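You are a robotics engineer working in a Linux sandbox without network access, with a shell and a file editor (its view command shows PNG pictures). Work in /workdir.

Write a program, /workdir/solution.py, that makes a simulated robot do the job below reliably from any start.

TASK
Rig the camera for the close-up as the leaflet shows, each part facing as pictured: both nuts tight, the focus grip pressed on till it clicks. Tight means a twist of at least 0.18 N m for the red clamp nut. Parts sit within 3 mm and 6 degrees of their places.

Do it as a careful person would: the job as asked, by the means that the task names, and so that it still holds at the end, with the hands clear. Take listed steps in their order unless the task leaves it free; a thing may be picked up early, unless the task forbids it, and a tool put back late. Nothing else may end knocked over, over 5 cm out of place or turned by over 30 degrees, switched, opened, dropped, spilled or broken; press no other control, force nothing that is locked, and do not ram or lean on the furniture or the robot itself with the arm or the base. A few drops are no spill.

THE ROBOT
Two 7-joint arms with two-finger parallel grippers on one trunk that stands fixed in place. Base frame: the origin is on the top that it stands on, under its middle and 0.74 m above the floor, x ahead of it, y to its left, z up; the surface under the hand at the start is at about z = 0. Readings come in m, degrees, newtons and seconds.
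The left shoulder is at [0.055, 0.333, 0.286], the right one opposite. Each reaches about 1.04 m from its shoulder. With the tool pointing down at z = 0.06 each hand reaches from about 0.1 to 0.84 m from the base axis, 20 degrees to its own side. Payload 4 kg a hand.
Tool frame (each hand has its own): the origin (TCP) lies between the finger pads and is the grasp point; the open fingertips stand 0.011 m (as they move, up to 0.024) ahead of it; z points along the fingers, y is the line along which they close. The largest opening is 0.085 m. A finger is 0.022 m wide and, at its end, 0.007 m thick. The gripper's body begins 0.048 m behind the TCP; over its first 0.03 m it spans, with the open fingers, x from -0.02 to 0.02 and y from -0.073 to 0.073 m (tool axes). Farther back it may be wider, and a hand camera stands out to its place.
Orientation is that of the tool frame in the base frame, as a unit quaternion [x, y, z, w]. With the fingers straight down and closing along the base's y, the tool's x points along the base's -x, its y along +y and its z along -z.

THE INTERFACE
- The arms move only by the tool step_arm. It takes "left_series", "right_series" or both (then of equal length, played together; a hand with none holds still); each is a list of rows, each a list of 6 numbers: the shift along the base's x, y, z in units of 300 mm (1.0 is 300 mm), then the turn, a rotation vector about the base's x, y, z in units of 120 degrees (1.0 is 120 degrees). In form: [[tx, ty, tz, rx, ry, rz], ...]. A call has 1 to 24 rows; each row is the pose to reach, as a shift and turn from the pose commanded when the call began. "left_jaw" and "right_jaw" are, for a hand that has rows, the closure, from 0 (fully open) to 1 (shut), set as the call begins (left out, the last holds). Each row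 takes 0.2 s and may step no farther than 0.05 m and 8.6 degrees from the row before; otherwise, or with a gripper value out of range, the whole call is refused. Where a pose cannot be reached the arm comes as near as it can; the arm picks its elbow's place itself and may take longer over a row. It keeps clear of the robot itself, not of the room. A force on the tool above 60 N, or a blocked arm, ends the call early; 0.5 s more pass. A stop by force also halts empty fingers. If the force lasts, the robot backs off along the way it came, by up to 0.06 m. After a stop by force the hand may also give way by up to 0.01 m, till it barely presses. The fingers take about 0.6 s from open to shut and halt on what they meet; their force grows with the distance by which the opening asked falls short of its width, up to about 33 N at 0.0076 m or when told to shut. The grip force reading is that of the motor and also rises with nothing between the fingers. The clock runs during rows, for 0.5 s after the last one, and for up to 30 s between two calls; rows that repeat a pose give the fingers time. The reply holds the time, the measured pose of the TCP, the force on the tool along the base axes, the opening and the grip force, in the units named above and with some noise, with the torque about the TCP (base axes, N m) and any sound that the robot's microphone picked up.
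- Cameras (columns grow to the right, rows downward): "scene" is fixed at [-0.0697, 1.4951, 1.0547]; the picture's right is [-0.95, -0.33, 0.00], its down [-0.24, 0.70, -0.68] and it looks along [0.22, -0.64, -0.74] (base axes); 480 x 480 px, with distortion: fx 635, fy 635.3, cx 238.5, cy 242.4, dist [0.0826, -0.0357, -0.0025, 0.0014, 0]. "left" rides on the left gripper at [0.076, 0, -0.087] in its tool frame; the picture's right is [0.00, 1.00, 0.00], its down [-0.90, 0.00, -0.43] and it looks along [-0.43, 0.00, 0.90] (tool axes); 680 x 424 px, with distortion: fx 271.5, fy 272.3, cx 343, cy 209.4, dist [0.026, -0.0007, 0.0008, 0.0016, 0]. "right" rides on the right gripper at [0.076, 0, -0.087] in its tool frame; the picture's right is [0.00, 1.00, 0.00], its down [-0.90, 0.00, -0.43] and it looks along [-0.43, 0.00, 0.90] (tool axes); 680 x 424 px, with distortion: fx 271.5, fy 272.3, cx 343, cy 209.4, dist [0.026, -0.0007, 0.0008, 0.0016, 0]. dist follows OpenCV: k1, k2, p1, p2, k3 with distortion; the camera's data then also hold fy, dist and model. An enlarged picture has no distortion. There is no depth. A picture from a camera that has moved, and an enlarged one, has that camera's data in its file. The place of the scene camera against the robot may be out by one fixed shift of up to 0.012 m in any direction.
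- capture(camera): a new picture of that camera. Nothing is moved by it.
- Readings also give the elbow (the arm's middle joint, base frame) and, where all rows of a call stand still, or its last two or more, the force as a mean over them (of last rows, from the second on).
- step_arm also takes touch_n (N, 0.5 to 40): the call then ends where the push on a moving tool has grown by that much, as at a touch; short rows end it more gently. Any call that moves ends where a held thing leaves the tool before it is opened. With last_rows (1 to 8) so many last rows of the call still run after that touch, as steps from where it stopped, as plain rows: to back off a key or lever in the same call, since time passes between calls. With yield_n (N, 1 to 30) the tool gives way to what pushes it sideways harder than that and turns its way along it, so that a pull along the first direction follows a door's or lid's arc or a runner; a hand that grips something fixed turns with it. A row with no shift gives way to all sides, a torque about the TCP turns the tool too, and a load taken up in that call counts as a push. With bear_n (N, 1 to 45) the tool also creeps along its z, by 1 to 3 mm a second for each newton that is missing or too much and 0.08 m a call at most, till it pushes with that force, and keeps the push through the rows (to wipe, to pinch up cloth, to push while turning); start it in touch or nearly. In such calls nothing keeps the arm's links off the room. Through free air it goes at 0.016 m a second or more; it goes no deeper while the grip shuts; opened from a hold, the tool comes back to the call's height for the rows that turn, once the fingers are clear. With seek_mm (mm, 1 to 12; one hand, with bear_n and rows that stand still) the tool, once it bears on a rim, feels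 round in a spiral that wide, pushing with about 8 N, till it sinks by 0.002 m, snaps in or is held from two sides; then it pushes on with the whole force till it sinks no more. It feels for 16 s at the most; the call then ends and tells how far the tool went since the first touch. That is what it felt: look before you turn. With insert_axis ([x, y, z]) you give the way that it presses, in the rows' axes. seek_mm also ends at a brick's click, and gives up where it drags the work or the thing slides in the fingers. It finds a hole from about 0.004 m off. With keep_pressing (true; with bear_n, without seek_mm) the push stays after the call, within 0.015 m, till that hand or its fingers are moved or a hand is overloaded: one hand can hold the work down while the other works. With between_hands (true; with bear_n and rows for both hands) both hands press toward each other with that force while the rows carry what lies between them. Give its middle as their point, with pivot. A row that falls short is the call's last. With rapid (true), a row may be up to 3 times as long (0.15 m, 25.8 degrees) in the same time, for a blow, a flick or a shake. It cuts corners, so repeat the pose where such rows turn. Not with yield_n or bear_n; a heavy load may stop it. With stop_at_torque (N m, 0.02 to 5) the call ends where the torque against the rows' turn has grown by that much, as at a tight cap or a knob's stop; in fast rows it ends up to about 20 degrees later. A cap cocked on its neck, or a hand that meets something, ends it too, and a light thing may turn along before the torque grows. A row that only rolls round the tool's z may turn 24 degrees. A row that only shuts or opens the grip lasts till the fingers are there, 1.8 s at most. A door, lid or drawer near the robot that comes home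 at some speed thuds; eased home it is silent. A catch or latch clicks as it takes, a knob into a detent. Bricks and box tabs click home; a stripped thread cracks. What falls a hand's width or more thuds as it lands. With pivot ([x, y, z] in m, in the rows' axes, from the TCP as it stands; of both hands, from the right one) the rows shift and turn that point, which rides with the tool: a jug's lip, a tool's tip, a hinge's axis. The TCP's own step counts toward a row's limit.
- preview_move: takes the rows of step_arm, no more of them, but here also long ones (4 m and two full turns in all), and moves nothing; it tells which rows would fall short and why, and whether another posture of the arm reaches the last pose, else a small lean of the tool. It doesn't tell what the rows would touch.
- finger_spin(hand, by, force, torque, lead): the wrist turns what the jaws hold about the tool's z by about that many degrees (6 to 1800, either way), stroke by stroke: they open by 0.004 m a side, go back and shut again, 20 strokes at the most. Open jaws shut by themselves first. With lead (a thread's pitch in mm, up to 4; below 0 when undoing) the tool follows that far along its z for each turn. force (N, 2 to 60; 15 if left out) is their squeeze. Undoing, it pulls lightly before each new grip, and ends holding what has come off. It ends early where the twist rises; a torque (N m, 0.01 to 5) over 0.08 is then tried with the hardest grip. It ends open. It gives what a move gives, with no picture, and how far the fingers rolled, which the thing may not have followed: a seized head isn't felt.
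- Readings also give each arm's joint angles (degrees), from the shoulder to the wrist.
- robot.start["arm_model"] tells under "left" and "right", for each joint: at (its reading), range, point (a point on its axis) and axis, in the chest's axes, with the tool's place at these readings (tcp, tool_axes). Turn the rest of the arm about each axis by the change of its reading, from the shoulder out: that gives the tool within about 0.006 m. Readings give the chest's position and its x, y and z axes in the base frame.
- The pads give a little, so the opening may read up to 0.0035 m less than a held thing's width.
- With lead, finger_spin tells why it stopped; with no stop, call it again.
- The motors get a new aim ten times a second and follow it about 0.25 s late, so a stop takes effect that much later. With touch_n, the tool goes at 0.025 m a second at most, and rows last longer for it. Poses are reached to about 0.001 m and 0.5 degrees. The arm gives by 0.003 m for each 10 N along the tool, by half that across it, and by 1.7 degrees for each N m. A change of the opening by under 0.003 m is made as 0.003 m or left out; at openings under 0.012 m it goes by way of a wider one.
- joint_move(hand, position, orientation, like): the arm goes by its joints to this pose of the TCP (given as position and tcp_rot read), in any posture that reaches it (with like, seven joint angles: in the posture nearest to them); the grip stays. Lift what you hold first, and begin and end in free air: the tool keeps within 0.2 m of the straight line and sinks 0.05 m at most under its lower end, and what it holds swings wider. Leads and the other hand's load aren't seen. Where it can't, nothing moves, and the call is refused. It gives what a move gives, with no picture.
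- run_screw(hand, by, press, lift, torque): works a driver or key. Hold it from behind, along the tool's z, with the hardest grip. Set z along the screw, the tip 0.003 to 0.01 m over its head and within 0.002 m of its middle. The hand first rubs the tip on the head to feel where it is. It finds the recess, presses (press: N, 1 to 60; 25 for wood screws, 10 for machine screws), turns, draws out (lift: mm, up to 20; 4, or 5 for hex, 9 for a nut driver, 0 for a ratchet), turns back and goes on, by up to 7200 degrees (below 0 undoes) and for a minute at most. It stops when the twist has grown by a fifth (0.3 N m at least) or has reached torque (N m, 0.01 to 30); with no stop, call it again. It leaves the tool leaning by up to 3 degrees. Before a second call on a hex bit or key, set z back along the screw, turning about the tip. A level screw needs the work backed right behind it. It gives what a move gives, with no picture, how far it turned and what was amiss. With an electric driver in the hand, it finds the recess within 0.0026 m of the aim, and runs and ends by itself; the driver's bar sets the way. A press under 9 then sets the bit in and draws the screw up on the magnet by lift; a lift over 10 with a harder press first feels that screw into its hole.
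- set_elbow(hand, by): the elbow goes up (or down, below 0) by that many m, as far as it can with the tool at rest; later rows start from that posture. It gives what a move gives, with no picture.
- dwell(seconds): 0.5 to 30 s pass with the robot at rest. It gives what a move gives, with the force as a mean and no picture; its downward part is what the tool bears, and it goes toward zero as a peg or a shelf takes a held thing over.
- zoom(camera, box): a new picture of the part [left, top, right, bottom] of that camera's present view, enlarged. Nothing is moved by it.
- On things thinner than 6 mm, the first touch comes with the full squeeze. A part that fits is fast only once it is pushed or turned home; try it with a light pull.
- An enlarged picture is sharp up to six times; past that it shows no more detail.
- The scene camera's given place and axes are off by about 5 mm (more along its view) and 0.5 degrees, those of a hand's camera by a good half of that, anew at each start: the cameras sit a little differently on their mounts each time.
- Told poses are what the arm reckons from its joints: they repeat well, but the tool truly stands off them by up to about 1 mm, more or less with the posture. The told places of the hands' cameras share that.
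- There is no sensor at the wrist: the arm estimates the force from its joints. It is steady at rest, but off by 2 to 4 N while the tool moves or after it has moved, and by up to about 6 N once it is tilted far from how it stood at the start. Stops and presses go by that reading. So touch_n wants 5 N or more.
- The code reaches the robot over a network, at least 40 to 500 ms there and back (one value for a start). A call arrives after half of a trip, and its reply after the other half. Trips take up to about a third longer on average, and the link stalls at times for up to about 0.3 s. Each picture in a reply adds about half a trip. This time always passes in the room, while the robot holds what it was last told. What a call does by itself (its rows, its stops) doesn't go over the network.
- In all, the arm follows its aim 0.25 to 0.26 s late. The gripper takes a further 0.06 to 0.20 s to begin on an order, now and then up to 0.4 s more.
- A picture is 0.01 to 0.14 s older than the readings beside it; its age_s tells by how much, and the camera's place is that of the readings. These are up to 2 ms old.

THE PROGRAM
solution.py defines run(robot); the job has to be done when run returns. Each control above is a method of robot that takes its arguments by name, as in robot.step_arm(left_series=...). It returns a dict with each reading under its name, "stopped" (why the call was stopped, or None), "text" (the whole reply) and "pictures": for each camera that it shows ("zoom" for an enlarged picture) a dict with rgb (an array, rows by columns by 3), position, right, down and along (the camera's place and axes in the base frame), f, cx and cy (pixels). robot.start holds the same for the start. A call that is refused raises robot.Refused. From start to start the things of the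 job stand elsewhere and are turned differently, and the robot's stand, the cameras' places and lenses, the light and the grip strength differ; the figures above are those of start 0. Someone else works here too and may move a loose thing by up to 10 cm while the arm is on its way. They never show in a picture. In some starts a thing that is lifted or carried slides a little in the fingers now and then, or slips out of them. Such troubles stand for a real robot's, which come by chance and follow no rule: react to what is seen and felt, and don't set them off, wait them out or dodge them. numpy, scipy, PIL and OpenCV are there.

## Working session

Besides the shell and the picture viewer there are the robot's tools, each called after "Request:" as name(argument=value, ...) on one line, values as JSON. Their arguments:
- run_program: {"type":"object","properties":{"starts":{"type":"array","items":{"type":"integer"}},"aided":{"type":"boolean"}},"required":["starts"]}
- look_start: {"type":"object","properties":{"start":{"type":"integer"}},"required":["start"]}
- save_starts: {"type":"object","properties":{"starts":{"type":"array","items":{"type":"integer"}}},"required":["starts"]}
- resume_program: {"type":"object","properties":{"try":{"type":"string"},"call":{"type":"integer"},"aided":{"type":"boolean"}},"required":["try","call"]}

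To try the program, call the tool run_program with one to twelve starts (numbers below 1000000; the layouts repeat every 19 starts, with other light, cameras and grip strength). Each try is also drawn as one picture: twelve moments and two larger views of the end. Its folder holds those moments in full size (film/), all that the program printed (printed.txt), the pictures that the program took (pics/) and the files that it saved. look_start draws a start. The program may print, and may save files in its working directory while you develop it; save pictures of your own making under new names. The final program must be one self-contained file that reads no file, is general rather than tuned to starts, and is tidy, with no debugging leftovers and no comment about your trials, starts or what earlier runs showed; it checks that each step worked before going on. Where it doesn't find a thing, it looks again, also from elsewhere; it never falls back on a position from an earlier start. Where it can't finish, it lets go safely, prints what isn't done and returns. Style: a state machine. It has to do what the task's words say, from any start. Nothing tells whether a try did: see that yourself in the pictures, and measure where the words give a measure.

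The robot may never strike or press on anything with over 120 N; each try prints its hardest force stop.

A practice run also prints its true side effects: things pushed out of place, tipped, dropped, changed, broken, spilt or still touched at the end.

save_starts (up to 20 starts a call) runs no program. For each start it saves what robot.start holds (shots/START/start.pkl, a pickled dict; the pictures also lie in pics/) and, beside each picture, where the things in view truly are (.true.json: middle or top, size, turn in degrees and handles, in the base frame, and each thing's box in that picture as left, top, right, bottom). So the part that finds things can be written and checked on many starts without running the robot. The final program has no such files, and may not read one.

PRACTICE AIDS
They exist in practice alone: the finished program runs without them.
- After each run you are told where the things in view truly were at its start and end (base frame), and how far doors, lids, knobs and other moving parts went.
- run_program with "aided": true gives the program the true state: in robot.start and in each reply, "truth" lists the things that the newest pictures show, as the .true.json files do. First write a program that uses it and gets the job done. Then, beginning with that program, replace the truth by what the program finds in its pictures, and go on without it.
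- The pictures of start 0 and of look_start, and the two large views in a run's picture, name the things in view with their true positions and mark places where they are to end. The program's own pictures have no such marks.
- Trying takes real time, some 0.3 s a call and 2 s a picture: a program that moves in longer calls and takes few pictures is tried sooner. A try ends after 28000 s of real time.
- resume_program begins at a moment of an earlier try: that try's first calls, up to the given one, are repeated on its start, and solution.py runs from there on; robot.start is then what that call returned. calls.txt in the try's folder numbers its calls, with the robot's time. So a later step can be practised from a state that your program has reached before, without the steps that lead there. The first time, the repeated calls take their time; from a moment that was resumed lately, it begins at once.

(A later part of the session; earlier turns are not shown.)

```bash
cd /workdir; ls -la . w w/src; wc -l w/src/*.py
```

```text
.:
total 40
drwxr-xr-x  7 agent agent 4096 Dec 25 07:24 .
drwxr-xr-x 22 root  root  4096 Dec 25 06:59 ..
drwxr-xr-x  2 agent agent 4096 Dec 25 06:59 pics
drwxr-xr-x  8 agent agent 4096 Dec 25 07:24 runs
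drwxr-xr-x 21 agent agent 4096 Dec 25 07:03 shots
-rw-r--r--  1 agent agent 7038 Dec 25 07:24 solution.py
drwxr-xr-x  3 agent agent 4096 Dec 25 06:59 start0
drwxr-xr-x  3 agent agent 4096 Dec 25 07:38 w

w:
total 38540
drwxr-xr-x 3 agent agent    4096 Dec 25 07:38 .
drwxr-xr-x 7 agent agent    4096 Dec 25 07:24 ..
-rw-r--r-- 1 agent agent 1138333 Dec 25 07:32 a.png
-rw-r--r-- 1 agent agent 1762157 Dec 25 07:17 b.png
-rw-r--r-- 1 agent agent    4073 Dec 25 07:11 base.py
-rw-r--r-- 1 agent agent    2234 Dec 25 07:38 exp_survey.py
-rw-r--r-- 1 agent agent    1723 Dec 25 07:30 fit2.py
-rw-r--r-- 1 agent agent    1303 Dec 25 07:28 fit3.py
-rw-r--r-- 1 agent agent    2838 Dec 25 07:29 fit4.py
-rw-r--r-- 1 agent agent    5000 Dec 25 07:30 fitdims.py
-rw-r--r-- 1 agent agent    7406 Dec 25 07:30 models0.py
-rw-r--r-- 1 agent agent     426 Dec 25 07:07 mont.py
-rw-r--r-- 1 agent agent    2710 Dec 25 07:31 o1.txt
-rw-r--r-- 1 agent agent    1514 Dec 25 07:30 o2.txt
-rw-r--r-- 1 agent agent     882 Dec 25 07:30 o3.txt
-rw-r--r-- 1 agent agent  311117 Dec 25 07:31 ov_bar0.png
-rw-r--r-- 1 agent agent  314396 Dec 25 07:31 ov_bar1.png
-rw-r--r-- 1 agent agent  315334 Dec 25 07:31 ov_bar2.png
-rw-r--r-- 1 agent agent  296169 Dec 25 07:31 ov_bar3.png
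-rw-r--r-- 1 agent agent  305655 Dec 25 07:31 ov_bar4.png
-rw-r--r-- 1 agent agent  388599 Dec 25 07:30 ov_bar5.png
-rw-r--r-- 1 agent agent  285887 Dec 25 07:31 ov_battery1.png
-rw-r--r-- 1 agent agent  272004 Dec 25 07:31 ov_battery2.png
-rw-r--r-- 1 agent agent  374621 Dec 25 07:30 ov_cam0.png
-rw-r--r-- 1 agent agent  410614 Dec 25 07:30 ov_cam2.png
-rw-r--r-- 1 agent agent  291988 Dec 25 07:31 ov_cam3.png
-rw-r--r-- 1 agent agent  383774 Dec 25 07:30 ov_cam4.png
-rw-r--r-- 1 agent agent  400036 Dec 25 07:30 ov_cam5.png
-rw-r--r-- 1 agent agent  396470 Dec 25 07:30 ov_cam6.png
-rw-r--r-- 1 agent agent  254915 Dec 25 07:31 ov_clamp0.png
-rw-r--r-- 1 agent agent  271330 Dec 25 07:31 ov_clamp3.png
-rw-r--r-- 1 agent agent  255763 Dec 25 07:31 ov_clamp4.png
-rw-r--r-- 1 agent agent  388186 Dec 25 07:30 ov_flood0.png
-rw-r--r-- 1 agent agent  296026 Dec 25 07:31 ov_flood1.png
-rw-r--r-- 1 agent agent  382333 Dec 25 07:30 ov_flood3.png
-rw-r--r-- 1 agent agent  402316 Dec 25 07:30 ov_flood4.png
-rw-r--r-- 1 agent agent  377159 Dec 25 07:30 ov_flood5.png
-rw-r--r-- 1 agent agent  386668 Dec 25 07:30 ov_flood6.png
-rw-r--r-- 1 agent agent  303859 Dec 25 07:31 ov_hood0.png
-rw-r--r-- 1 agent agent  336675 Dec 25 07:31 ov_hood1.png
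-rw-r--r-- 1 agent agent  324982 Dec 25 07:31 ov_hood2.png
-rw-r--r-- 1 agent agent  409912 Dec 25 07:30 ov_hood4.png
-rw-r--r-- 1 agent agent  411324 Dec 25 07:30 ov_hood5.png
-rw-r--r-- 1 agent agent  356397 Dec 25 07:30 ov_knob0.png
-rw-r--r-- 1 agent agent  350472 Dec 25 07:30 ov_knob3.png
-rw-r--r-- 1 agent agent  359497 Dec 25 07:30 ov_knob5.png
-rw-r--r-- 1 agent agent  360501 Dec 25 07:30 ov_knob6.png
-rw-r--r-- 1 agent agent  307058 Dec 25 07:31 ov_lens0.png
-rw-r--r-- 1 agent agent  294359 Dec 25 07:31 ov_lens1.png
-rw-r--r-- 1 agent agent  291019 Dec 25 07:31 ov_lens3.png
-rw-r--r-- 1 agent agent  310349 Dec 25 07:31 ov_lens4.png
-rw-r--r-- 1 agent agent  271009 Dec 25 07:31 ov_mic0.png
-rw-r--r-- 1 agent agent  372690 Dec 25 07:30 ov_mic1.png
-rw-r--r-- 1 agent agent  263028 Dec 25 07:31 ov_mic3.png
-rw-r--r-- 1 agent agent  371507 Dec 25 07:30 ov_mic4.png
-rw-r--r-- 1 agent agent  366747 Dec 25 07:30 ov_mic5.png
-rw-r--r-- 1 agent agent  372759 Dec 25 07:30 ov_mic6.png
-rw-r--r-- 1 agent agent  277947 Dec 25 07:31 ov_monitor0.png
-rw-r--r-- 1 agent agent  277544 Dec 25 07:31 ov_monitor3.png
-rw-r--r-- 1 agent agent  271017 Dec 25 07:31 ov_monitor4.png
-rw-r--r-- 1 agent agent  366978 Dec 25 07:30 ov_monitor5.png
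-rw-r--r-- 1 agent agent  362050 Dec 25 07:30 ov_monitor6.png
-rw-r--r-- 1 agent agent  360676 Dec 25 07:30 ov_nut0.png
-rw-r--r-- 1 agent agent  362514 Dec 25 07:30 ov_nut1.png
-rw-r--r-- 1 agent agent  361119 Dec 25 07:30 ov_nut2.png
-rw-r--r-- 1 agent agent  357569 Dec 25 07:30 ov_nut3.png
-rw-r--r-- 1 agent agent  357385 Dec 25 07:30 ov_nut4.png
-rw-r--r-- 1 agent agent  357809 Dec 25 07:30 ov_nut5.png
-rw-r--r-- 1 agent agent  360063 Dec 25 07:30 ov_nut6.png
-rw-r--r-- 1 agent agent  359678 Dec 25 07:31 ov_rack1.png
-rw-r--r-- 1 agent agent  361733 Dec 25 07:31 ov_rack2.png
-rw-r--r-- 1 agent agent  432409 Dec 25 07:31 ov_rods1.png
-rw-r--r-- 1 agent agent  406098 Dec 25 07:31 ov_rods2.png
-rw-r--r-- 1 agent agent  465102 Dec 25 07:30 ov_rods4.png
-rw-r--r-- 1 agent agent  502541 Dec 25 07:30 ov_rods5.png
-rw-r--r-- 1 agent agent  397550 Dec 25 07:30 ov_sled0.png
-rw-r--r-- 1 agent agent  410277 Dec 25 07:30 ov_sled1.png
-rw-r--r-- 1 agent agent  394700 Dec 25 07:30 ov_sled2.png
-rw-r--r-- 1 agent agent  394997 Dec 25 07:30 ov_sled3.png
-rw-r--r-- 1 agent agent  360452 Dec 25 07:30 ov_sled4.png
-rw-r--r-- 1 agent agent  458421 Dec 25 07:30 ov_sled5.png
-rw-r--r-- 1 agent agent  296689 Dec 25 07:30 ov_sledA0.png
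-rw-r--r-- 1 agent agent  305092 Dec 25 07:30 ov_sledA3.png
-rw-r--r-- 1 agent agent  298262 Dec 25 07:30 ov_sledA4.png
-rw-r--r-- 1 agent agent  324632 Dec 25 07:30 ov_sledB0.png
-rw-r--r-- 1 agent agent  343956 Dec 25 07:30 ov_sledB1.png
-rw-r--r-- 1 agent agent  332925 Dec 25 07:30 ov_sledB2.png
-rw-r--r-- 1 agent agent  311897 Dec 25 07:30 ov_sledB3.png
-rw-r--r-- 1 agent agent  326379 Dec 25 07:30 ov_sledB4.png
-rw-r--r-- 1 agent agent  301724 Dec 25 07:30 ov_sledC0.png
-rw-r--r-- 1 agent agent  304866 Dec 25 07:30 ov_sledC2.png
-rw-r--r-- 1 agent agent  312603 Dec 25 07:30 ov_sledC3.png
-rw-r--r-- 1 agent agent  278858 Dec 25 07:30 ov_sledC4.png
-rw-r--r-- 1 agent agent  323628 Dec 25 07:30 ov_sledD0.png
-rw-r--r-- 1 agent agent  330782 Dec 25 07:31 ov_sledD1.png
-rw-r--r-- 1 agent agent  324679 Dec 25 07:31 ov_sledD2.png
-rw-r--r-- 1 agent agent  313490 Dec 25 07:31 ov_sledD3.png
-rw-r--r-- 1 agent agent  299116 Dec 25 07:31 ov_sledD4.png
-rw-r--r-- 1 agent agent  268455 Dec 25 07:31 ov_sledE0.png
-rw-r--r-- 1 agent agent  264831 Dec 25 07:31 ov_sledE3.png
-rw-r--r-- 1 agent agent  260824 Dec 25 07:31 ov_sledE4.png
-rw-r--r-- 1 agent agent     852 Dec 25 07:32 rect.py
-rw-r--r-- 1 agent agent 4318902 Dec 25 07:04 scenes0.png
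-rw-r--r-- 1 agent agent 2634600 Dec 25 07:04 scenes1.png
drwxr-xr-x 2 agent agent    4096 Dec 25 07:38 src
-rw-r--r-- 1 agent agent     609 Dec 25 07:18 tri.py

w/src:
total 48
drwxr-xr-x 2 agent agent 4096 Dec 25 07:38 .
drwxr-xr-x 3 agent agent 4096 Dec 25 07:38 ..
-rw-r--r-- 1 agent agent 9133 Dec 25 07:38 10_geometry.py
-rw-r--r-- 1 agent agent 4500 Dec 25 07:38 20_parts.py
-rw-r--r-- 1 agent agent 5831 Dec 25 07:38 30_vision.py
-rw-r--r-- 1 agent agent 8200 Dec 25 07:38 50_arm.py
  193 w/src/10_geometry.py
   96 w/src/20_parts.py
  121 w/src/30_vision.py
  177 w/src/50_arm.py
  587 total
```

```bash
cd /workdir; cat w/src/10_geometry.py w/src/20_parts.py
```

```text
import math
from dataclasses import dataclass, field
from functools import lru_cache

import cv2
import numpy as np
from scipy.spatial.transform import Rotation

MM = 0.001
UP = np.array([0.0, 0.0, 1.0])
DARK, METAL, WHITE, RED, YELLOW, TEAL, PURPLE, GREEN, ORANGE, BLUE, SLATE, HOLE, CHROME = range(13)


# ---------------------------------------------------------------- poses and solids

def pose(x=0.0, y=0.0, z=0.0, yaw=0.0):
    """A 4 x 4 pose: a shift in metres and a turn about z in degrees."""
    c, s = math.cos(math.radians(yaw)), math.sin(math.radians(yaw))
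    return np.array([[c, -s, 0, x], [s, c, 0, y], [0, 0, 1, z], [0, 0, 0, 1.0]])


def shift(vector):
    return pose(*vector)


def turn(axis, degrees):
    result = np.eye(4)
    result[:3, :3] = Rotation.from_rotvec(np.asarray(axis, float) * degrees, degrees=True).as_matrix()
    return result


def inverse(frame):
    result = np.eye(4)
    result[:3, :3] = frame[:3, :3].T
    result[:3, 3] = -frame[:3, :3].T @ frame[:3, 3]
    return result


def apply(frame, points):
    return np.asarray(points) @ frame[:3, :3].T + frame[:3, 3]


def nudged(frame, step):
    """The frame shifted by step[:3] and turned about its own origin by the rotation vector step[3:]."""
    result = frame.copy()
    result[:3, :3] = Rotation.from_rotvec(step[3:6]).as_matrix() @ frame[:3, :3]
    result[:3, 3] += step[:3]
    return result


def difference(start, end):
    """The step with which `nudged` takes start to end."""
    spin = Rotation.from_matrix(end[:3, :3] @ start[:3, :3].T).as_rotvec()
    return np.r_[end[:3, 3] - start[:3, 3], spin]


def apart(first, second):
    """Distance (m) and angle (degrees) between two poses."""
    step = difference(first, second)
    return np.linalg.norm(step[:3]), math.degrees(np.linalg.norm(step[3:]))


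def yaw_of(frame):
    return math.degrees(math.atan2(frame[1, 0], frame[0, 0]))


def wrap(degrees):
    return (degrees + 180.0) % 360.0 - 180.0


def unit(vectors):
    return vectors / np.maximum(np.linalg.norm(vectors, axis=-1, keepdims=True), 1e-12)


def box(x, y, z, tint, taper=(0, 0)):
    """A convex solid as two rings of corners (mm); the taper narrows the top."""
    def ring(height, dx, dy):
        x0, x1, y0, y1 = x[0] + dx, x[1] - dx, y[0] + dy, y[1] - dy
        return [(x0, y0, height), (x1, y0, height), (x1, y1, height), (x0, y1, height)]
    return np.array(ring(z[0], 0, 0), float), np.array(ring(z[1], *taper), float), tint


def drum(axis, middle, radius, span, tint, end_radius=None, sides=24):
    """A cylinder or cone along x (axis 0) or z (axis 2); middle holds the two other coordinates."""
    angles = np.arange(sides) * 2 * math.pi / sides

    def ring(r, at):
        a, b, c = middle[0] + r * np.cos(angles), middle[1] + r * np.sin(angles), np.full(sides, float(at))
        return np.stack([c, a, b] if axis == 0 else [a, b, c], axis=1)
    return ring(radius, span[0]), ring(end_radius or radius, span[1]), tint


def both(half):
    return (-half, half)


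class Shape:
    """A rigid thing made of convex solids, in its own frame; its edges are rounded by `fillet` mm."""

    def __init__(self, solids, fillet=0.0):
        self.fillet = fillet * MM
        self.rings = [(low * MM, high * MM) for low, high, _ in solids]
        normals, offsets, tints, starts, edges, bounds = [], [], [], [], [], []
        for low, high, tint in solids:
            low, high, n, first = low * MM, high * MM, len(low), len(normals)
            corners = np.vstack([low, high])
            faces = [np.array([low[i], low[(i + 1) % n], high[(i + 1) % n], high[i]]) for i in range(n)]
            for face in faces + [low, high]:
                spokes = face - face.mean(0)
                normal = unit(np.cross(spokes, np.roll(spokes, -1, 0)).sum(0) * 1e12)
                normal *= np.sign(normal @ (face.mean(0) - corners.mean(0)))
                normals.append(normal)
                offsets.append(normal @ face.mean(0))
                tints.append(tint)
            for i in range(n):
                j = (i + 1) % n
                edges.append((low[i], high[i], first + (i - 1) % n, first + i, n > 8))
                edges.append((low[i], low[j], first + i, first + n, False))
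                edges.append((high[i], high[j], first + i, first + n + 1, False))
            starts.append(first)
            bounds.append((corners.min(0), corners.max(0)))
        self.normals, self.offsets, self.tints = np.array(normals), np.array(offsets), np.array(tints)
        self.starts, self.bounds = np.array(starts), np.array(bounds)
        self.tails, self.heads, self.left, self.right, self.smooth = (np.array(v) for v in zip(*edges))
        self.low, self.high = self.bounds[:, 0].min(0), self.bounds[:, 1].max(0)
        self.middle = (self.low + self.high) / 2
        self.radius = np.linalg.norm(self.high - self.low) / 2
        self.corners = np.stack(np.meshgrid(*zip(self.low, self.high)), -1).reshape(-1, 3)

    def distance(self, points):
        """A lower bound on each point's distance from the shape, below zero inside it."""
        return np.maximum.reduceat(points @ self.normals.T - self.offsets, self.starts, axis=1).min(1)

    def skin(self, spacing):
        """Points spread over the surface of the solids."""
        points = []
        for low, high in self.rings:
            ring = np.hstack([low, high])
            lengths = np.r_[0, np.cumsum(np.linalg.norm(np.roll(low, -1, 0) - low, axis=1))]
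            marks = np.arange(0, lengths[-1], spacing)
            if len(low) <= 8:
                marks = np.r_[marks, lengths[:-1]]
            ring = np.stack([np.interp(marks, lengths, np.r_[column, column[0]]) for column in ring.T], 1)
            rows = int(np.linalg.norm(high - low, axis=1).max() / spacing) + 2
            points += [ring[:, :3] + (ring[:, 3:] - ring[:, :3]) * t for t in np.linspace(0, 1, rows)]
            for cap in (ring[:, :3], ring[:, 3:]):
                rows = int(np.linalg.norm(cap - cap.mean(0), axis=1).min() / spacing) + 1
                points += [cap.mean(0) + (cap - cap.mean(0)) * t for t in np.arange(rows) / rows]
        points = np.vstack(points)
        return points[np.unique(np.round(points / spacing * 2), axis=0, return_index=True)[1]]

    def cast(self, eye, rays):
        """For unit rays from the eye: the distance to the first hit (inf if none) and the face hit."""
        depth, face = np.full(len(rays), np.inf), np.zeros(len(rays), int)
        near = np.linalg.norm(np.cross(rays, self.middle - eye), axis=1) < self.radius + MM
        if near.any():
            slope = rays[near] @ self.normals.T
            reach = (self.offsets - self.normals @ eye) / np.where(np.abs(slope) < 1e-9, 1e-9, slope)
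            entering = np.where(slope <= -1e-9, reach, -np.inf)
            enter = np.maximum.reduceat(entering, self.starts, axis=1)
            leave = np.minimum.reduceat(np.where(slope > -1e-9, reach, np.inf), self.starts, axis=1)
            enter[(enter > leave) | (enter < 0)] = np.inf
            solid = enter.argmin(1)
            depth[near] = enter.min(1)
            own = np.searchsorted(self.starts, np.arange(len(self.normals)), 'right') - 1 == solid[:, None]
            face[near] = np.where(own, entering, -np.inf).argmax(1)
        return depth, face

    def outline(self, eye, spacing):
        """Points on the edges that can be seen from the eye, with their directions."""
        facing = self.normals @ eye > self.offsets
        a, b = facing[self.left], facing[self.right]
        chosen = np.flatnonzero(np.where(self.smooth, a != b, a | b) & (self.tints[self.left] != CHROME))
        lengths = np.linalg.norm(self.heads - self.tails, axis=1)[chosen]
        marks = np.arange(spacing / 2, lengths.sum(), spacing)
        index = np.searchsorted(np.cumsum(lengths), marks)
        share = 1 - (np.cumsum(lengths)[index] - marks) / lengths[index]
        edge = chosen[index]
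        along = self.heads[edge] - self.tails[edge]
        points = self.tails[edge] + along * share[:, None]
        rays, distance = unit(points - eye), np.linalg.norm(points - eye, axis=1)
        aside = unit(np.cross(along, rays)) * 0.15 * MM
        depth, face = self.cast(eye, np.vstack([rays, unit(points + aside - eye), unit(points - aside - eye)]))
        (own, one, two), (_, face1, face2) = np.minimum(depth, 9).reshape(3, -1), face.reshape(3, -1)
        seam = ((np.abs(one - two) < 2 * MM) & (self.tints[face1] == self.tints[face2])
                & ((self.normals[face1] * self.normals[face2]).sum(1) > 0.95))
        keep = (own > distance - 0.3 * MM) & ~seam
        left, right = self.normals[self.left[edge]], self.normals[self.right[edge]]
        outward = np.where((a != b)[edge, None], unit(aside), unit(left + right))
        outward *= np.sign((outward * (left + right)).sum(1))[:, None]
        inset = np.maximum((outward * (left + right)).sum(1) - 1, 0) * (np.abs((left * right).sum(1)) < 0.1)
        inset *= self.tints[self.left[edge]] != HOLE
        return (points - outward * (inset * self.fillet)[:, None])[keep], unit(along[keep])


# ---------------------------------------------------------------- the kit (all sizes in mm)
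# The sled's x runs from the camera toward the hood; its focus block is on the -y side.

def span(sign, a, b):
    return sorted((sign * a, sign * b))


def tenon(x, y, z):
    return [box(x, y, (z[0], z[1] - 2), METAL), box(x, y, (z[1] - 2, z[1]), METAL, (1.2, 1.2))]


def opening(x, y, top):
    return box(x, y, (top - 1, top + 0.05), HOLE)


def pin(middle, radius, z):
    return [drum(2, middle, radius, (z[0], z[1] - 1), METAL, sides=12),
            drum(2, middle, radius, (z[1] - 1, z[1]), METAL, radius - 1, sides=12)]


def sled_shape():
    solids = [box(both(154.5), both(50), (0, 15), DARK), box((1, 39), (-85.7, -49), (0, 29.7), DARK),
              *pin((20, -68), 4.1, (29.7, 42.3)), box((26, 40.2), both(12), (15, 53.4), METAL),
              box((62, 98.2), both(19), (15, 37.8), METAL), *tenon((71.9, 88.2), both(12.1), (37.8, 47.2)),
              box((-83.1, -17), both(19), (15, 39.8), METAL), *tenon((-70.2, -29.8), both(8.1), (39.8, 52.3))]
    for end in (-1, 1):
        saddle = span(end, 123, 147.3)
        solids += [box(span(end, 147.3, 154.2), both(50), (15, 45.9), METAL), box(saddle, both(50), (15, 22.3), METAL),
                   *pin((end * STUD, 0), 3, (34.2, 64.2))]
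        for y in (both(22), (38, 50), (-50, -38)):
            solids += [box(saddle, y, (22.3, 31.2), METAL), box(saddle, y, (31.2, 34.2), METAL, (0, 1.9))]
    return Shape(solids, 0.7)


def camera_shape():
    solids = [box(both(35), both(29), (0, 71.8), DARK), opening((-31.1, -8.9), both(19.1), 71.8),
              opening((-3.2, 2.1), both(12.6), 71.8), *tenon((14.9, 27.1), both(12.1), (71.8, 81)),
              box((35, 46.1), both(29.1), (4, 9), METAL)]
    for side in (-1, 1):
        solids += [box((35, 46.1), span(side, 25.6, 29.1), (9, 50), METAL),
                   box((39.8, 46.1), span(side, 19.6, 25.6), (9, 50), METAL)]
    return Shape(solids, 0.9)


def floodlight_shape():
    solids = [box(both(14), both(27), (0, 46), TEAL), box((14, 22.8), both(27), (0, 7), TEAL)]
    for side in (-1, 1):
        solids += [box((14, 22.8), span(side, 22.6, 27), (7, 46), TEAL),
                   box((19.2, 22.8), span(side, 19, 22.6), (7, 46), TEAL)]
    return Shape(solids, 0.7)


def lens_shape():
    rings = [(25, -31.1, -28, METAL), (19.1, -28, -20, CHROME), (24, -20, 24, DARK), (24, 24, 27.2, YELLOW),
             (24, 27.2, 32, DARK)]
    return Shape([drum(0, (0, 0), radius, (a, b), tint, sides=32) for radius, a, b, tint in rings])


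def card_rack_shape():
    cuts = (-80, -63.6, -56.4, -23.6, -16.4, 17.2, 22.8, 57.2, 62.8, 80)
    return Shape([box(both(80), both(33), (0, 4), SLATE)]
                 + [box(cuts[i:i + 2], both(33), (4, 19.7), SLATE) for i in range(0, 10, 2)], 0.3)


def plain(x, y, height, tint, fillet, *extras):
    return Shape([box(both(x / 2), both(y / 2), (0, height), tint), *extras], fillet)


STUD = 134.7
SHAPES = {
    'sled': sled_shape(),
    'rod': Shape([drum(0, (0, 0), 7.4, both(146), DARK)]),
    'clamp': plain(24, 90, 12, METAL, 0.3, drum(2, (0, 0), 3.7, (11, 12.05), HOLE, sides=16)),
    'nut': Shape([drum(2, (0, 0), 8, (0, 5), CHROME, sides=12), drum(2, (0, 0), 14.3, (5, 18.2), RED),
                  drum(2, (0, 0), 3.2, (17, 18.25), HOLE, sides=16)], 0.5),
    'grip': Shape([drum(2, (0, 0), 15.6, (0, 20.4), WHITE)]),
    'camera': camera_shape(),
    'lens': lens_shape(),
    'cartridge': plain(4.1, 24, 36, BLUE, 0.1),
    'battery': plain(21, 37, 50, YELLOW, 0.3),
    'hood': plain(48, 76, 78, DARK, 1.0, *(opening(span(s, 8.3, 15.7), both(31), 78) for s in (-1, 1))),
    'green': plain(6, 60, 85, GREEN, 0.5),
    'orange': plain(6, 60, 85, ORANGE, 0.5),
    'bar': plain(26, 156, 14, METAL, 0.4, *(solid for y in (-60, 0, 60)
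                                            for solid in tenon(both(5), (y - 5, y + 5), (14, 25.2)))),
    'floodlight': floodlight_shape(),
    'microphone': Shape([box(both(12.1), both(12.1), (0, 18), DARK), drum(0, (0, 29), 9, (-30, -4.3), CHROME),
                         drum(0, (0, 29), 12, (-4.3, 28.5), PURPLE), drum(0, (0, 29), 12, (28.5, 34), PURPLE, 8)], 1.3),
    'monitor': plain(68, 22, 52, DARK, 1.6),
    'diffuser': plain(4.2, 44, 60, WHITE, 0.1),
    'card rack': card_rack_shape(),
    'rod rack': Shape([box(span(end, 92, 108.2), both(40.3), (0, 11.6), SLATE) for end in (-1, 1)]
                      + [box(both(92), both(5.9), (0, 4.2), SLATE)], 0.3),
}
```

```bash
cd /workdir; cat w/src/30_vision.py w/src/50_arm.py w/exp_survey.py
```

```text
# ---------------------------------------------------------------- pictures and fitting

class View:
    """An undistorted picture with its camera's pose (x right, y down, z along the view)."""

    def __init__(self, rgb, frame, f, cx, cy, blockers=()):
        self.rgb, self.frame, self.f, self.centre = rgb, frame, f, np.array([cx, cy])
        self.size = np.array(rgb.shape[1::-1])
        self.blockers = list(blockers)
        self.tensors = {}

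    @property
    def eye(self):
        return self.frame[:3, 3]

    def project(self, points):
        local = (points - self.eye) @ self.frame[:3, :3]
        return local[..., :2] / np.maximum(local[..., 2:], 1e-6) * self.f + self.centre

    def rays(self, pixels):
        local = (np.asarray(pixels, float) - self.centre) / self.f
        return unit(np.concatenate([local, np.ones_like(local[..., :1])], -1) @ self.frame[:3, :3].T)

    def on_level(self, pixels, height):
        rays = self.rays(pixels)
        return self.eye + rays * ((height - self.eye[2]) / np.minimum(rays[..., 2:], -1e-6))

    def inside(self, pixels, margin=2):
        return ((pixels > margin) & (pixels < self.size - 1 - margin)).all(-1)

    def sees(self, points, others=()):
        """Which points are in the picture and not behind a finger or one of the (shape, pose) pairs."""
        seen = self.inside(self.project(points))
        for shape, frame in self.blockers + list(others):
            back = inverse(frame)
            eye, local = apply(back, self.eye), apply(back, points[seen])
            depth, _ = shape.cast(eye, unit(local - eye))
            seen[seen] = depth > np.linalg.norm(local - eye, axis=1) - 0.6 * MM
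        return seen

    def tensor(self, blur):
        """The colour structure tensor (xx, xy, yy) of the picture."""
        if blur not in self.tensors:
            image = cv2.GaussianBlur(self.rgb.astype(np.float32), (0, 0), blur)
            level = cv2.GaussianBlur(image, (0, 0), 6).mean(2, keepdims=True) + 25
            gx, gy = (cv2.Sobel(image, cv2.CV_32F, dx, 1 - dx) * (blur + 0.6) / 8 / level for dx in (1, 0))
            self.tensors[blur] = np.dstack([(gx * gx).mean(2), (gx * gy).mean(2), (gy * gy).mean(2)])
        return self.tensors[blur]

    def edge_strength(self, pixels, normals, blur):
        """How strong an edge across the normals is at the pixels (both rows by columns by 2)."""
        xx, xy, yy = np.moveaxis(sample(self.tensor(blur), pixels), -1, 0)
        nx, ny = normals[..., 0], normals[..., 1]
        across = xx * nx * nx + 2 * xy * nx * ny + yy * ny * ny
        return np.sqrt(np.maximum(across, 0)) - 1.5 * np.sqrt(np.maximum(xx + yy - across, 0))


def sample(image, pixels):
    return cv2.remap(image, pixels.astype(np.float32), None, cv2.INTER_LINEAR, borderMode=cv2.BORDER_CONSTANT)


@dataclass
class Edges:
    """Model edge points in one view and the picture's edges near each; offsets are in metres."""
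    points: np.ndarray
    normals: np.ndarray
    offsets: np.ndarray
    weights: np.ndarray
    pixel: float


def find_edges(view, shape, frame, reach, others=()):
    pixel = np.linalg.norm(apply(frame, shape.middle) - view.eye) / view.f
    points, along = shape.outline(apply(inverse(frame), view.eye), max(4 * pixel, shape.radius / 70))
    points, along = apply(frame, points), along @ frame[:3, :3].T
    seen = view.sees(points, others)
    points, along = points[seen], along[seen]
    if not len(points):
        return None
    normals = unit(np.cross(along, points - view.eye))
    pixels = view.project(points)
    tangent = unit(view.project(points + along * MM) - pixels)
    across = tangent[:, ::-1] * [1, -1]
    per_metre = ((view.project(points + normals * MM) - pixels) * across).sum(1) / MM
    blur = 1.6 if reach > 14 * pixel else 0.8
    half = int(min(max(reach / pixel, 4), 90) / blur) + 1
    steps = np.arange(-half, half + 1) * blur
    line = pixels[:, None] + across[:, None] * steps[None, :, None]
    strength = np.mean([view.edge_strength(line + tangent[:, None] * k * blur, across[:, None], blur)
                        for k in (-2, 0, 2)], axis=0)
    before, at, after = strength[:, :-2], strength[:, 1:-1], strength[:, 2:]
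    peak = (at > before) & (at >= after) & (at > 0.006)
    fine = (before - after) / (2 * np.minimum(before - 2 * at + after, -1e-9))
    weights = np.where(peak, at ** 2 / (at ** 2 + 0.03 ** 2) + np.minimum(at, 0.3), 0)
    offsets = (steps[1:-1] + np.where(peak, fine, 0) * blur) / per_metre[:, None]
    best = np.argsort(-weights, axis=1)[:, :6]
    return Edges(points, normals, np.take_along_axis(offsets, best, 1), np.take_along_axis(weights, best, 1), pixel)


def solve_edges(found, slopes, prior_slopes, prior_gaps, reach):
    """The parameter step that lays the model edges on the picture's, matching ever more strictly."""
    slopes = np.vstack(slopes)
    offsets, weights = (np.vstack([getattr(e, key) for e in found]) for key in ('offsets', 'weights'))
    floor = np.concatenate([np.full(len(e.points), max(0.8 * e.pixel, 0.22 * MM)) for e in found])
    step = np.zeros(slopes.shape[1])
    for spread in np.geomspace(reach / 2, max(reach / 8, 0.2 * MM), 8):
        sigma = np.maximum(spread, floor)
        gaps = offsets - (slopes @ step)[:, None]
        match = weights * np.exp(-0.5 * (gaps / sigma[:, None]) ** 2)
        match /= match.sum(1, keepdims=True) + 0.15
        trust = 1 / (6 * floor) ** 2
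        normal = (slopes.T * (match.sum(1) * trust)) @ slopes + prior_slopes.T @ prior_slopes
        step = np.linalg.solve(normal, slopes.T @ ((match * offsets).sum(1) * trust) + prior_slopes.T @ prior_gaps)
    return step


def matched(edges):
    tolerance = max(1.3 * edges.pixel, 0.45 * MM)
    return np.minimum((edges.weights * (np.abs(edges.offsets) < tolerance)).max(1) * 2, 1)


# ---------------------------------------------------------------- the arms

UPPER_ARM, FOREARM, WRIST = 0.4208, 0.3143, 0.3095
FULL_OPENING = 0.0853
STRAIGHT_DOWN = np.diag([-1.0, 1.0, -1.0, 1.0])


class Setback(Exception):
    """A step did not work out; the state machine decides what to try next."""


def fingertip(width):
    """How far the fingertips stand ahead of the TCP at an opening."""
    return math.sqrt(0.0571 ** 2 - (width / 2 - 0.005) ** 2) - 0.032


@lru_cache(maxsize=None)
def gripper_shape(millimetres, slack=0.0):
    """Fingers, links and palm at an opening; slack (mm) pads them for hiding parts of a picture."""
    inner, tip = millimetres / 2, fingertip(millimetres * MM) / MM
    solids = [box(both(20 + slack), both(40), (-100, -47), DARK)]
    for side in (-1, 1):
        def slab(half, corners):
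            return (*(np.array([(x, side * y, z) for y, z in corners]) for x in both(half + slack)), DARK)
        near, far, end = inner - slack / 2, inner + 7.3 + slack, tip + 2 * slack
        solids += [slab(11, [(near, end), (far, end), (far, tip - 38), (near, tip - 38)]),
                   slab(9, [(inner + 7, tip - 9), (far + 2, tip - 9), (far + 3, tip - 38), (inner + 7, tip - 38)]),
                   slab(19.5, [(inner + 1, end - 38), (inner + 13, end - 34), (inner + 32 + slack, end - 46),
                               (72 + slack, -90), (8, -100)])]
    return Shape(solids)


WRIST_SKIN = Shape([drum(2, (0, 0), 40, (-310, -90), DARK), box((-53, -30), both(20), (-128, -78), DARK),
                    box((38, 96), both(20), (-112, -68), DARK), box((35, 92), both(47), (-180, -130), DARK)]).skin(0.02)


@lru_cache(maxsize=None)
def hand_skin(millimetres, spacing):
    """Surface points of the whole hand: the pads first, then the rest."""
    points = gripper_shape(millimetres).skin(spacing)
    pads = points[:, 2] > fingertip(millimetres * MM) - 0.034
    rest = points[~pads]
    rest = rest[np.unique(np.round(rest / 0.009), axis=0, return_index=True)[1]]
    return points[pads], np.vstack([rest, WRIST_SKIN])


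def tool_pose(position, yaw, lean=(0.0, 0.0)):
    """The tool pointing down at a yaw, then leaning about its own x and y (degrees)."""
    return pose(*position, yaw) @ STRAIGHT_DOWN @ turn([lean[0], lean[1], 0], 1)


def yaw_and_lean(tool):
    """The inverse of tool_pose for the orientation."""
    up = -tool[2, :3]
    axis = np.cross(up, UP)
    lean = unit(axis) * math.degrees(math.atan2(np.linalg.norm(axis), up[2]))
    return yaw_of(tool @ turn(-lean, 1) @ STRAIGHT_DOWN), lean[:2]


class Arm:
    """One arm with its gripper and hand camera."""

    def __init__(self, link, side):
        self.link, self.side, self.sign = link, side, 1 if side == 'left' else -1
        self.shoulder = np.array(link.reply['chest position']) if 'chest position' in link.reply else UP * 0.2856
        base = link.robot.start['arm_model'][side]['point']
        self.shoulder = self.shoulder + [base[0][0], base[0][1], base[1][2]]
        self.lens = link.robot.start['pictures'][side]
        self.told_mount = inverse(self.tool) @ frame_of(self.lens)
        self.correction = np.eye(4)
        self.calibrated = False

    def reading(self, name):
        return self.link.reply[f'{self.side}_{name}']

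    @property
    def tool(self):
        frame = shift(self.reading('position'))
        frame[:3, :3] = Rotation.from_quat(self.reading('tcp_rot')).as_matrix()
        return frame

    @property
    def width(self):
        return self.reading('grip_width')

    @property
    def mount(self):
        return self.told_mount @ self.correction

    def posture(self, tool):
        """Joint angles and elbow with the elbow up, or None where the pose is out of reach."""
        wrist = tool[:3, 3] - WRIST * tool[:3, 2] - self.shoulder
        cosine = (wrist @ wrist - UPPER_ARM ** 2 - FOREARM ** 2) / (2 * UPPER_ARM * FOREARM)
        if not -0.8 < cosine < 0.975:
            return None
        bend, bearing = math.acos(cosine), math.atan2(wrist[1], wrist[0])
        lift = (math.atan2(math.hypot(*wrist[:2]), wrist[2])
                - math.atan2(FOREARM * math.sin(bend), UPPER_ARM + FOREARM * cosine))
        out, aside = (np.array([math.cos(a), math.sin(a), 0]) for a in (bearing, bearing + math.pi / 2))
        forearm = out * math.sin(lift + bend) + UP * math.cos(lift + bend)
        under = out * math.cos(lift + bend) - UP * math.sin(lift + bend)
        hand = np.array([under, aside, forearm]) @ tool[:3, :3]
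        joints = np.degrees([-self.sign * bearing, lift, 0, bend, self.sign * math.atan2(hand[1, 2], hand[0, 2]),
                             math.acos(np.clip(hand[2, 2], -1, 1)), self.sign * math.atan2(-hand[2, 1], hand[2, 0])])
        if not 12 < joints[5] < 113 or abs(joints[0]) > 150 or abs(joints[4]) > 100:
            return None
        return joints, self.shoulder + UPPER_ARM * (out * math.sin(lift) + UP * math.cos(lift))

    def play(self, poses, width=None, **options):
        """Runs through the poses, one a row; gives why it stopped early, or None."""
        for first in range(0, len(poses), 20):
            now = self.tool
            steps = [difference(now, goal) for goal in poses[first:first + 20]]
            rows = [np.r_[step[:3] / 0.3, np.degrees(step[3:]) / 120].tolist() for step in steps]
            if width is not None:
                options[f'{self.side}_jaw'] = float(np.clip(1 - width / FULL_OPENING, 0, 1))
            reply = self.link.call('step_arm', **{f'{self.side}_series': rows}, **options)
            if reply['stopped']:
                return reply['stopped']
            distance, angle = apart(self.tool, poses[first:first + 20][-1])
            if 'out of reach' in reply['text'] and (distance > 3 * MM or angle > 1.5):
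                return 'out of reach'
        return None

    def line(self, goal, pace=0.04, width=None, **options):
        """A straight move; pace is the length of a row."""
        return self.play(between(self.tool, goal, pace), width, **options)

    def set_width(self, width):
        self.play([self.tool], width)

    def look(self, points=None, margin=0.0):
        """A picture enlarged on the given points, or of the whole view."""
        size = np.array(self.lens['rgb'].shape[1::-1])
        low, high = np.zeros(2), size
        if points is not None:
            wide = View(self.lens['rgb'], self.tool @ self.mount, self.lens['f'], self.lens['cx'], self.lens['cy'])
            pixels = np.clip(wide.project(points), 0, size)
            pad = margin * wide.f / np.linalg.norm(points.mean(0) - wide.eye) + 4
            low, high = np.maximum(pixels.min(0) - pad, 0), np.minimum(pixels.max(0) + pad, size)
            half = size / 2 * np.clip(((high - low) / size).max(), 0.2, 1)
            middle = np.clip((low + high) / 2, half, size - half)
            low, high = middle - half, middle + half
        picture = self.link.call('zoom', camera=self.side, box=[int(round(v)) for v in (*low, *high)])['pictures']['zoom']
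        fingers = (gripper_shape(round(self.width / MM), 1.5), self.tool)
        return View(picture['rgb'], frame_of(picture) @ self.correction, picture['f'], picture['cx'], picture['cy'],
                    [fingers])


def between(start, goal, pace):
    """Evenly spaced poses on the straight way to the goal."""
    step = difference(start, goal)
    count = max(1, math.ceil(max(np.linalg.norm(step[:3]) / pace, math.degrees(np.linalg.norm(step[3:])) / 7)))
    return [nudged(start, step * (i + 1) / count) for i in range(count)]


def frame_of(picture):
    frame = shift(picture['position'])
    frame[:3, :3] = Rotation.from_matrix(np.c_[picture['right'], picture['down'], picture['along']]).as_matrix()
    return frame


class Link:
    """The robot and its latest reply."""

    def __init__(self, robot):
        self.robot, self.reply = robot, robot.start

    def call(self, name, **arguments):
        try:
            reply = getattr(self.robot, name)(**arguments)
        except self.robot.Refused as refusal:
            raise Setback(f'{name} was refused: {refusal}') from None
        self.reply = {**self.reply, **reply}
        return reply

import pickle, os
def keep(name, v):
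    os.makedirs('my', exist_ok=True)
    cv2.imwrite(f'my/{name}.png', v.rgb[..., ::-1]); pickle.dump((v.frame, v.f, v.centre, [b[1] for b in v.blockers]), open(f'my/{name}.pkl', 'wb'))
def polar(arm, r, az, z, roll=0, lean=0):
    return tool_pose([*(arm.shoulder[:2] + r * np.array([math.cos(math.radians(az)), math.sin(math.radians(az))])), z], az + 180 + roll, (0, lean))
def swing(arm, goal):
    a = arm.tool
    def co(t):
        d = t[:2, 3] - arm.shoulder[:2]; y, l = yaw_and_lean(t)
        return np.r_[np.hypot(*d), math.degrees(math.atan2(d[1], d[0])), t[2, 3], y, l]
    c0, c1 = co(a), co(goal)
    q0 = arm.posture(a)[0][6]; q0 += round((arm.reading('joint angles')[6] - q0) / 360) * 360
    q1 = arm.posture(goal)[0][6]
    want = c0[3] + (c1[1] - c0[1]) - arm.sign * (q1 - q0)
    c1[3] += round((want - c1[3]) / 360) * 360
    n = int(max(np.hypot(np.hypot(c1[0] - c0[0], c1[2] - c0[2]), math.radians(c1[1] - c0[1]) * max(c0[0], c1[0])) / .044, np.linalg.norm(c1[3:] - c0[3:]) / 7.5)) + 1
    P = []
    for i in range(n):
        c = c0 + (c1 - c0) * (i + 1) / n
        P.append(tool_pose([*(arm.shoulder[:2] + c[0] * np.array([math.cos(math.radians(c[1])), math.sin(math.radians(c[1]))])), c[2]], c[3], c[4:]))
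    r = arm.play(P)
    if r: print('swing', r, arm.reading('joint angles'))
def run(robot):
    link = Link(robot); L, R = Arm(link, 'left'), Arm(link, 'right')
    for a in (R, L):
        t = a.tool; t[2, 3] = 0.36; a.line(t)
    swing(R, polar(R, 0.38, -60, 0.38))
    for k, (r, az, z, lean) in enumerate([(0.3, 85, 0.37, 0), (0.53, 62, 0.37, 12), (0.55, 25, 0.37, 12), (0.55, -12, 0.37, 12), (0.58, -48, 0.37, 15), (0.42, -72, 0.37, 0), (0.3, -30, 0.37, 0), (0.3, 25, 0.37, 0)]):
        swing(L, polar(L, r, az, z, 0, lean))
        keep(f's{k}', L.look())
    print(L.reading('joint angles'), L.posture(L.tool)[0].round())
    y = [t for t in robot.start['truth'] if t['name'].startswith('green')][0]['centre'][1] + 0.24
    az = math.degrees(math.atan2(y - 0.33, 0.3))
    swing(L, tool_pose([0.36, y, 0.36], 180, (0, 45)))
    keep('leaf', L.look(np.array([[0.525, y - 0.22, 0], [0.525, y + 0.22, 0], [0.66, y - 0.22, 0.25], [0.66, y + 0.22, 0.25]])))
```

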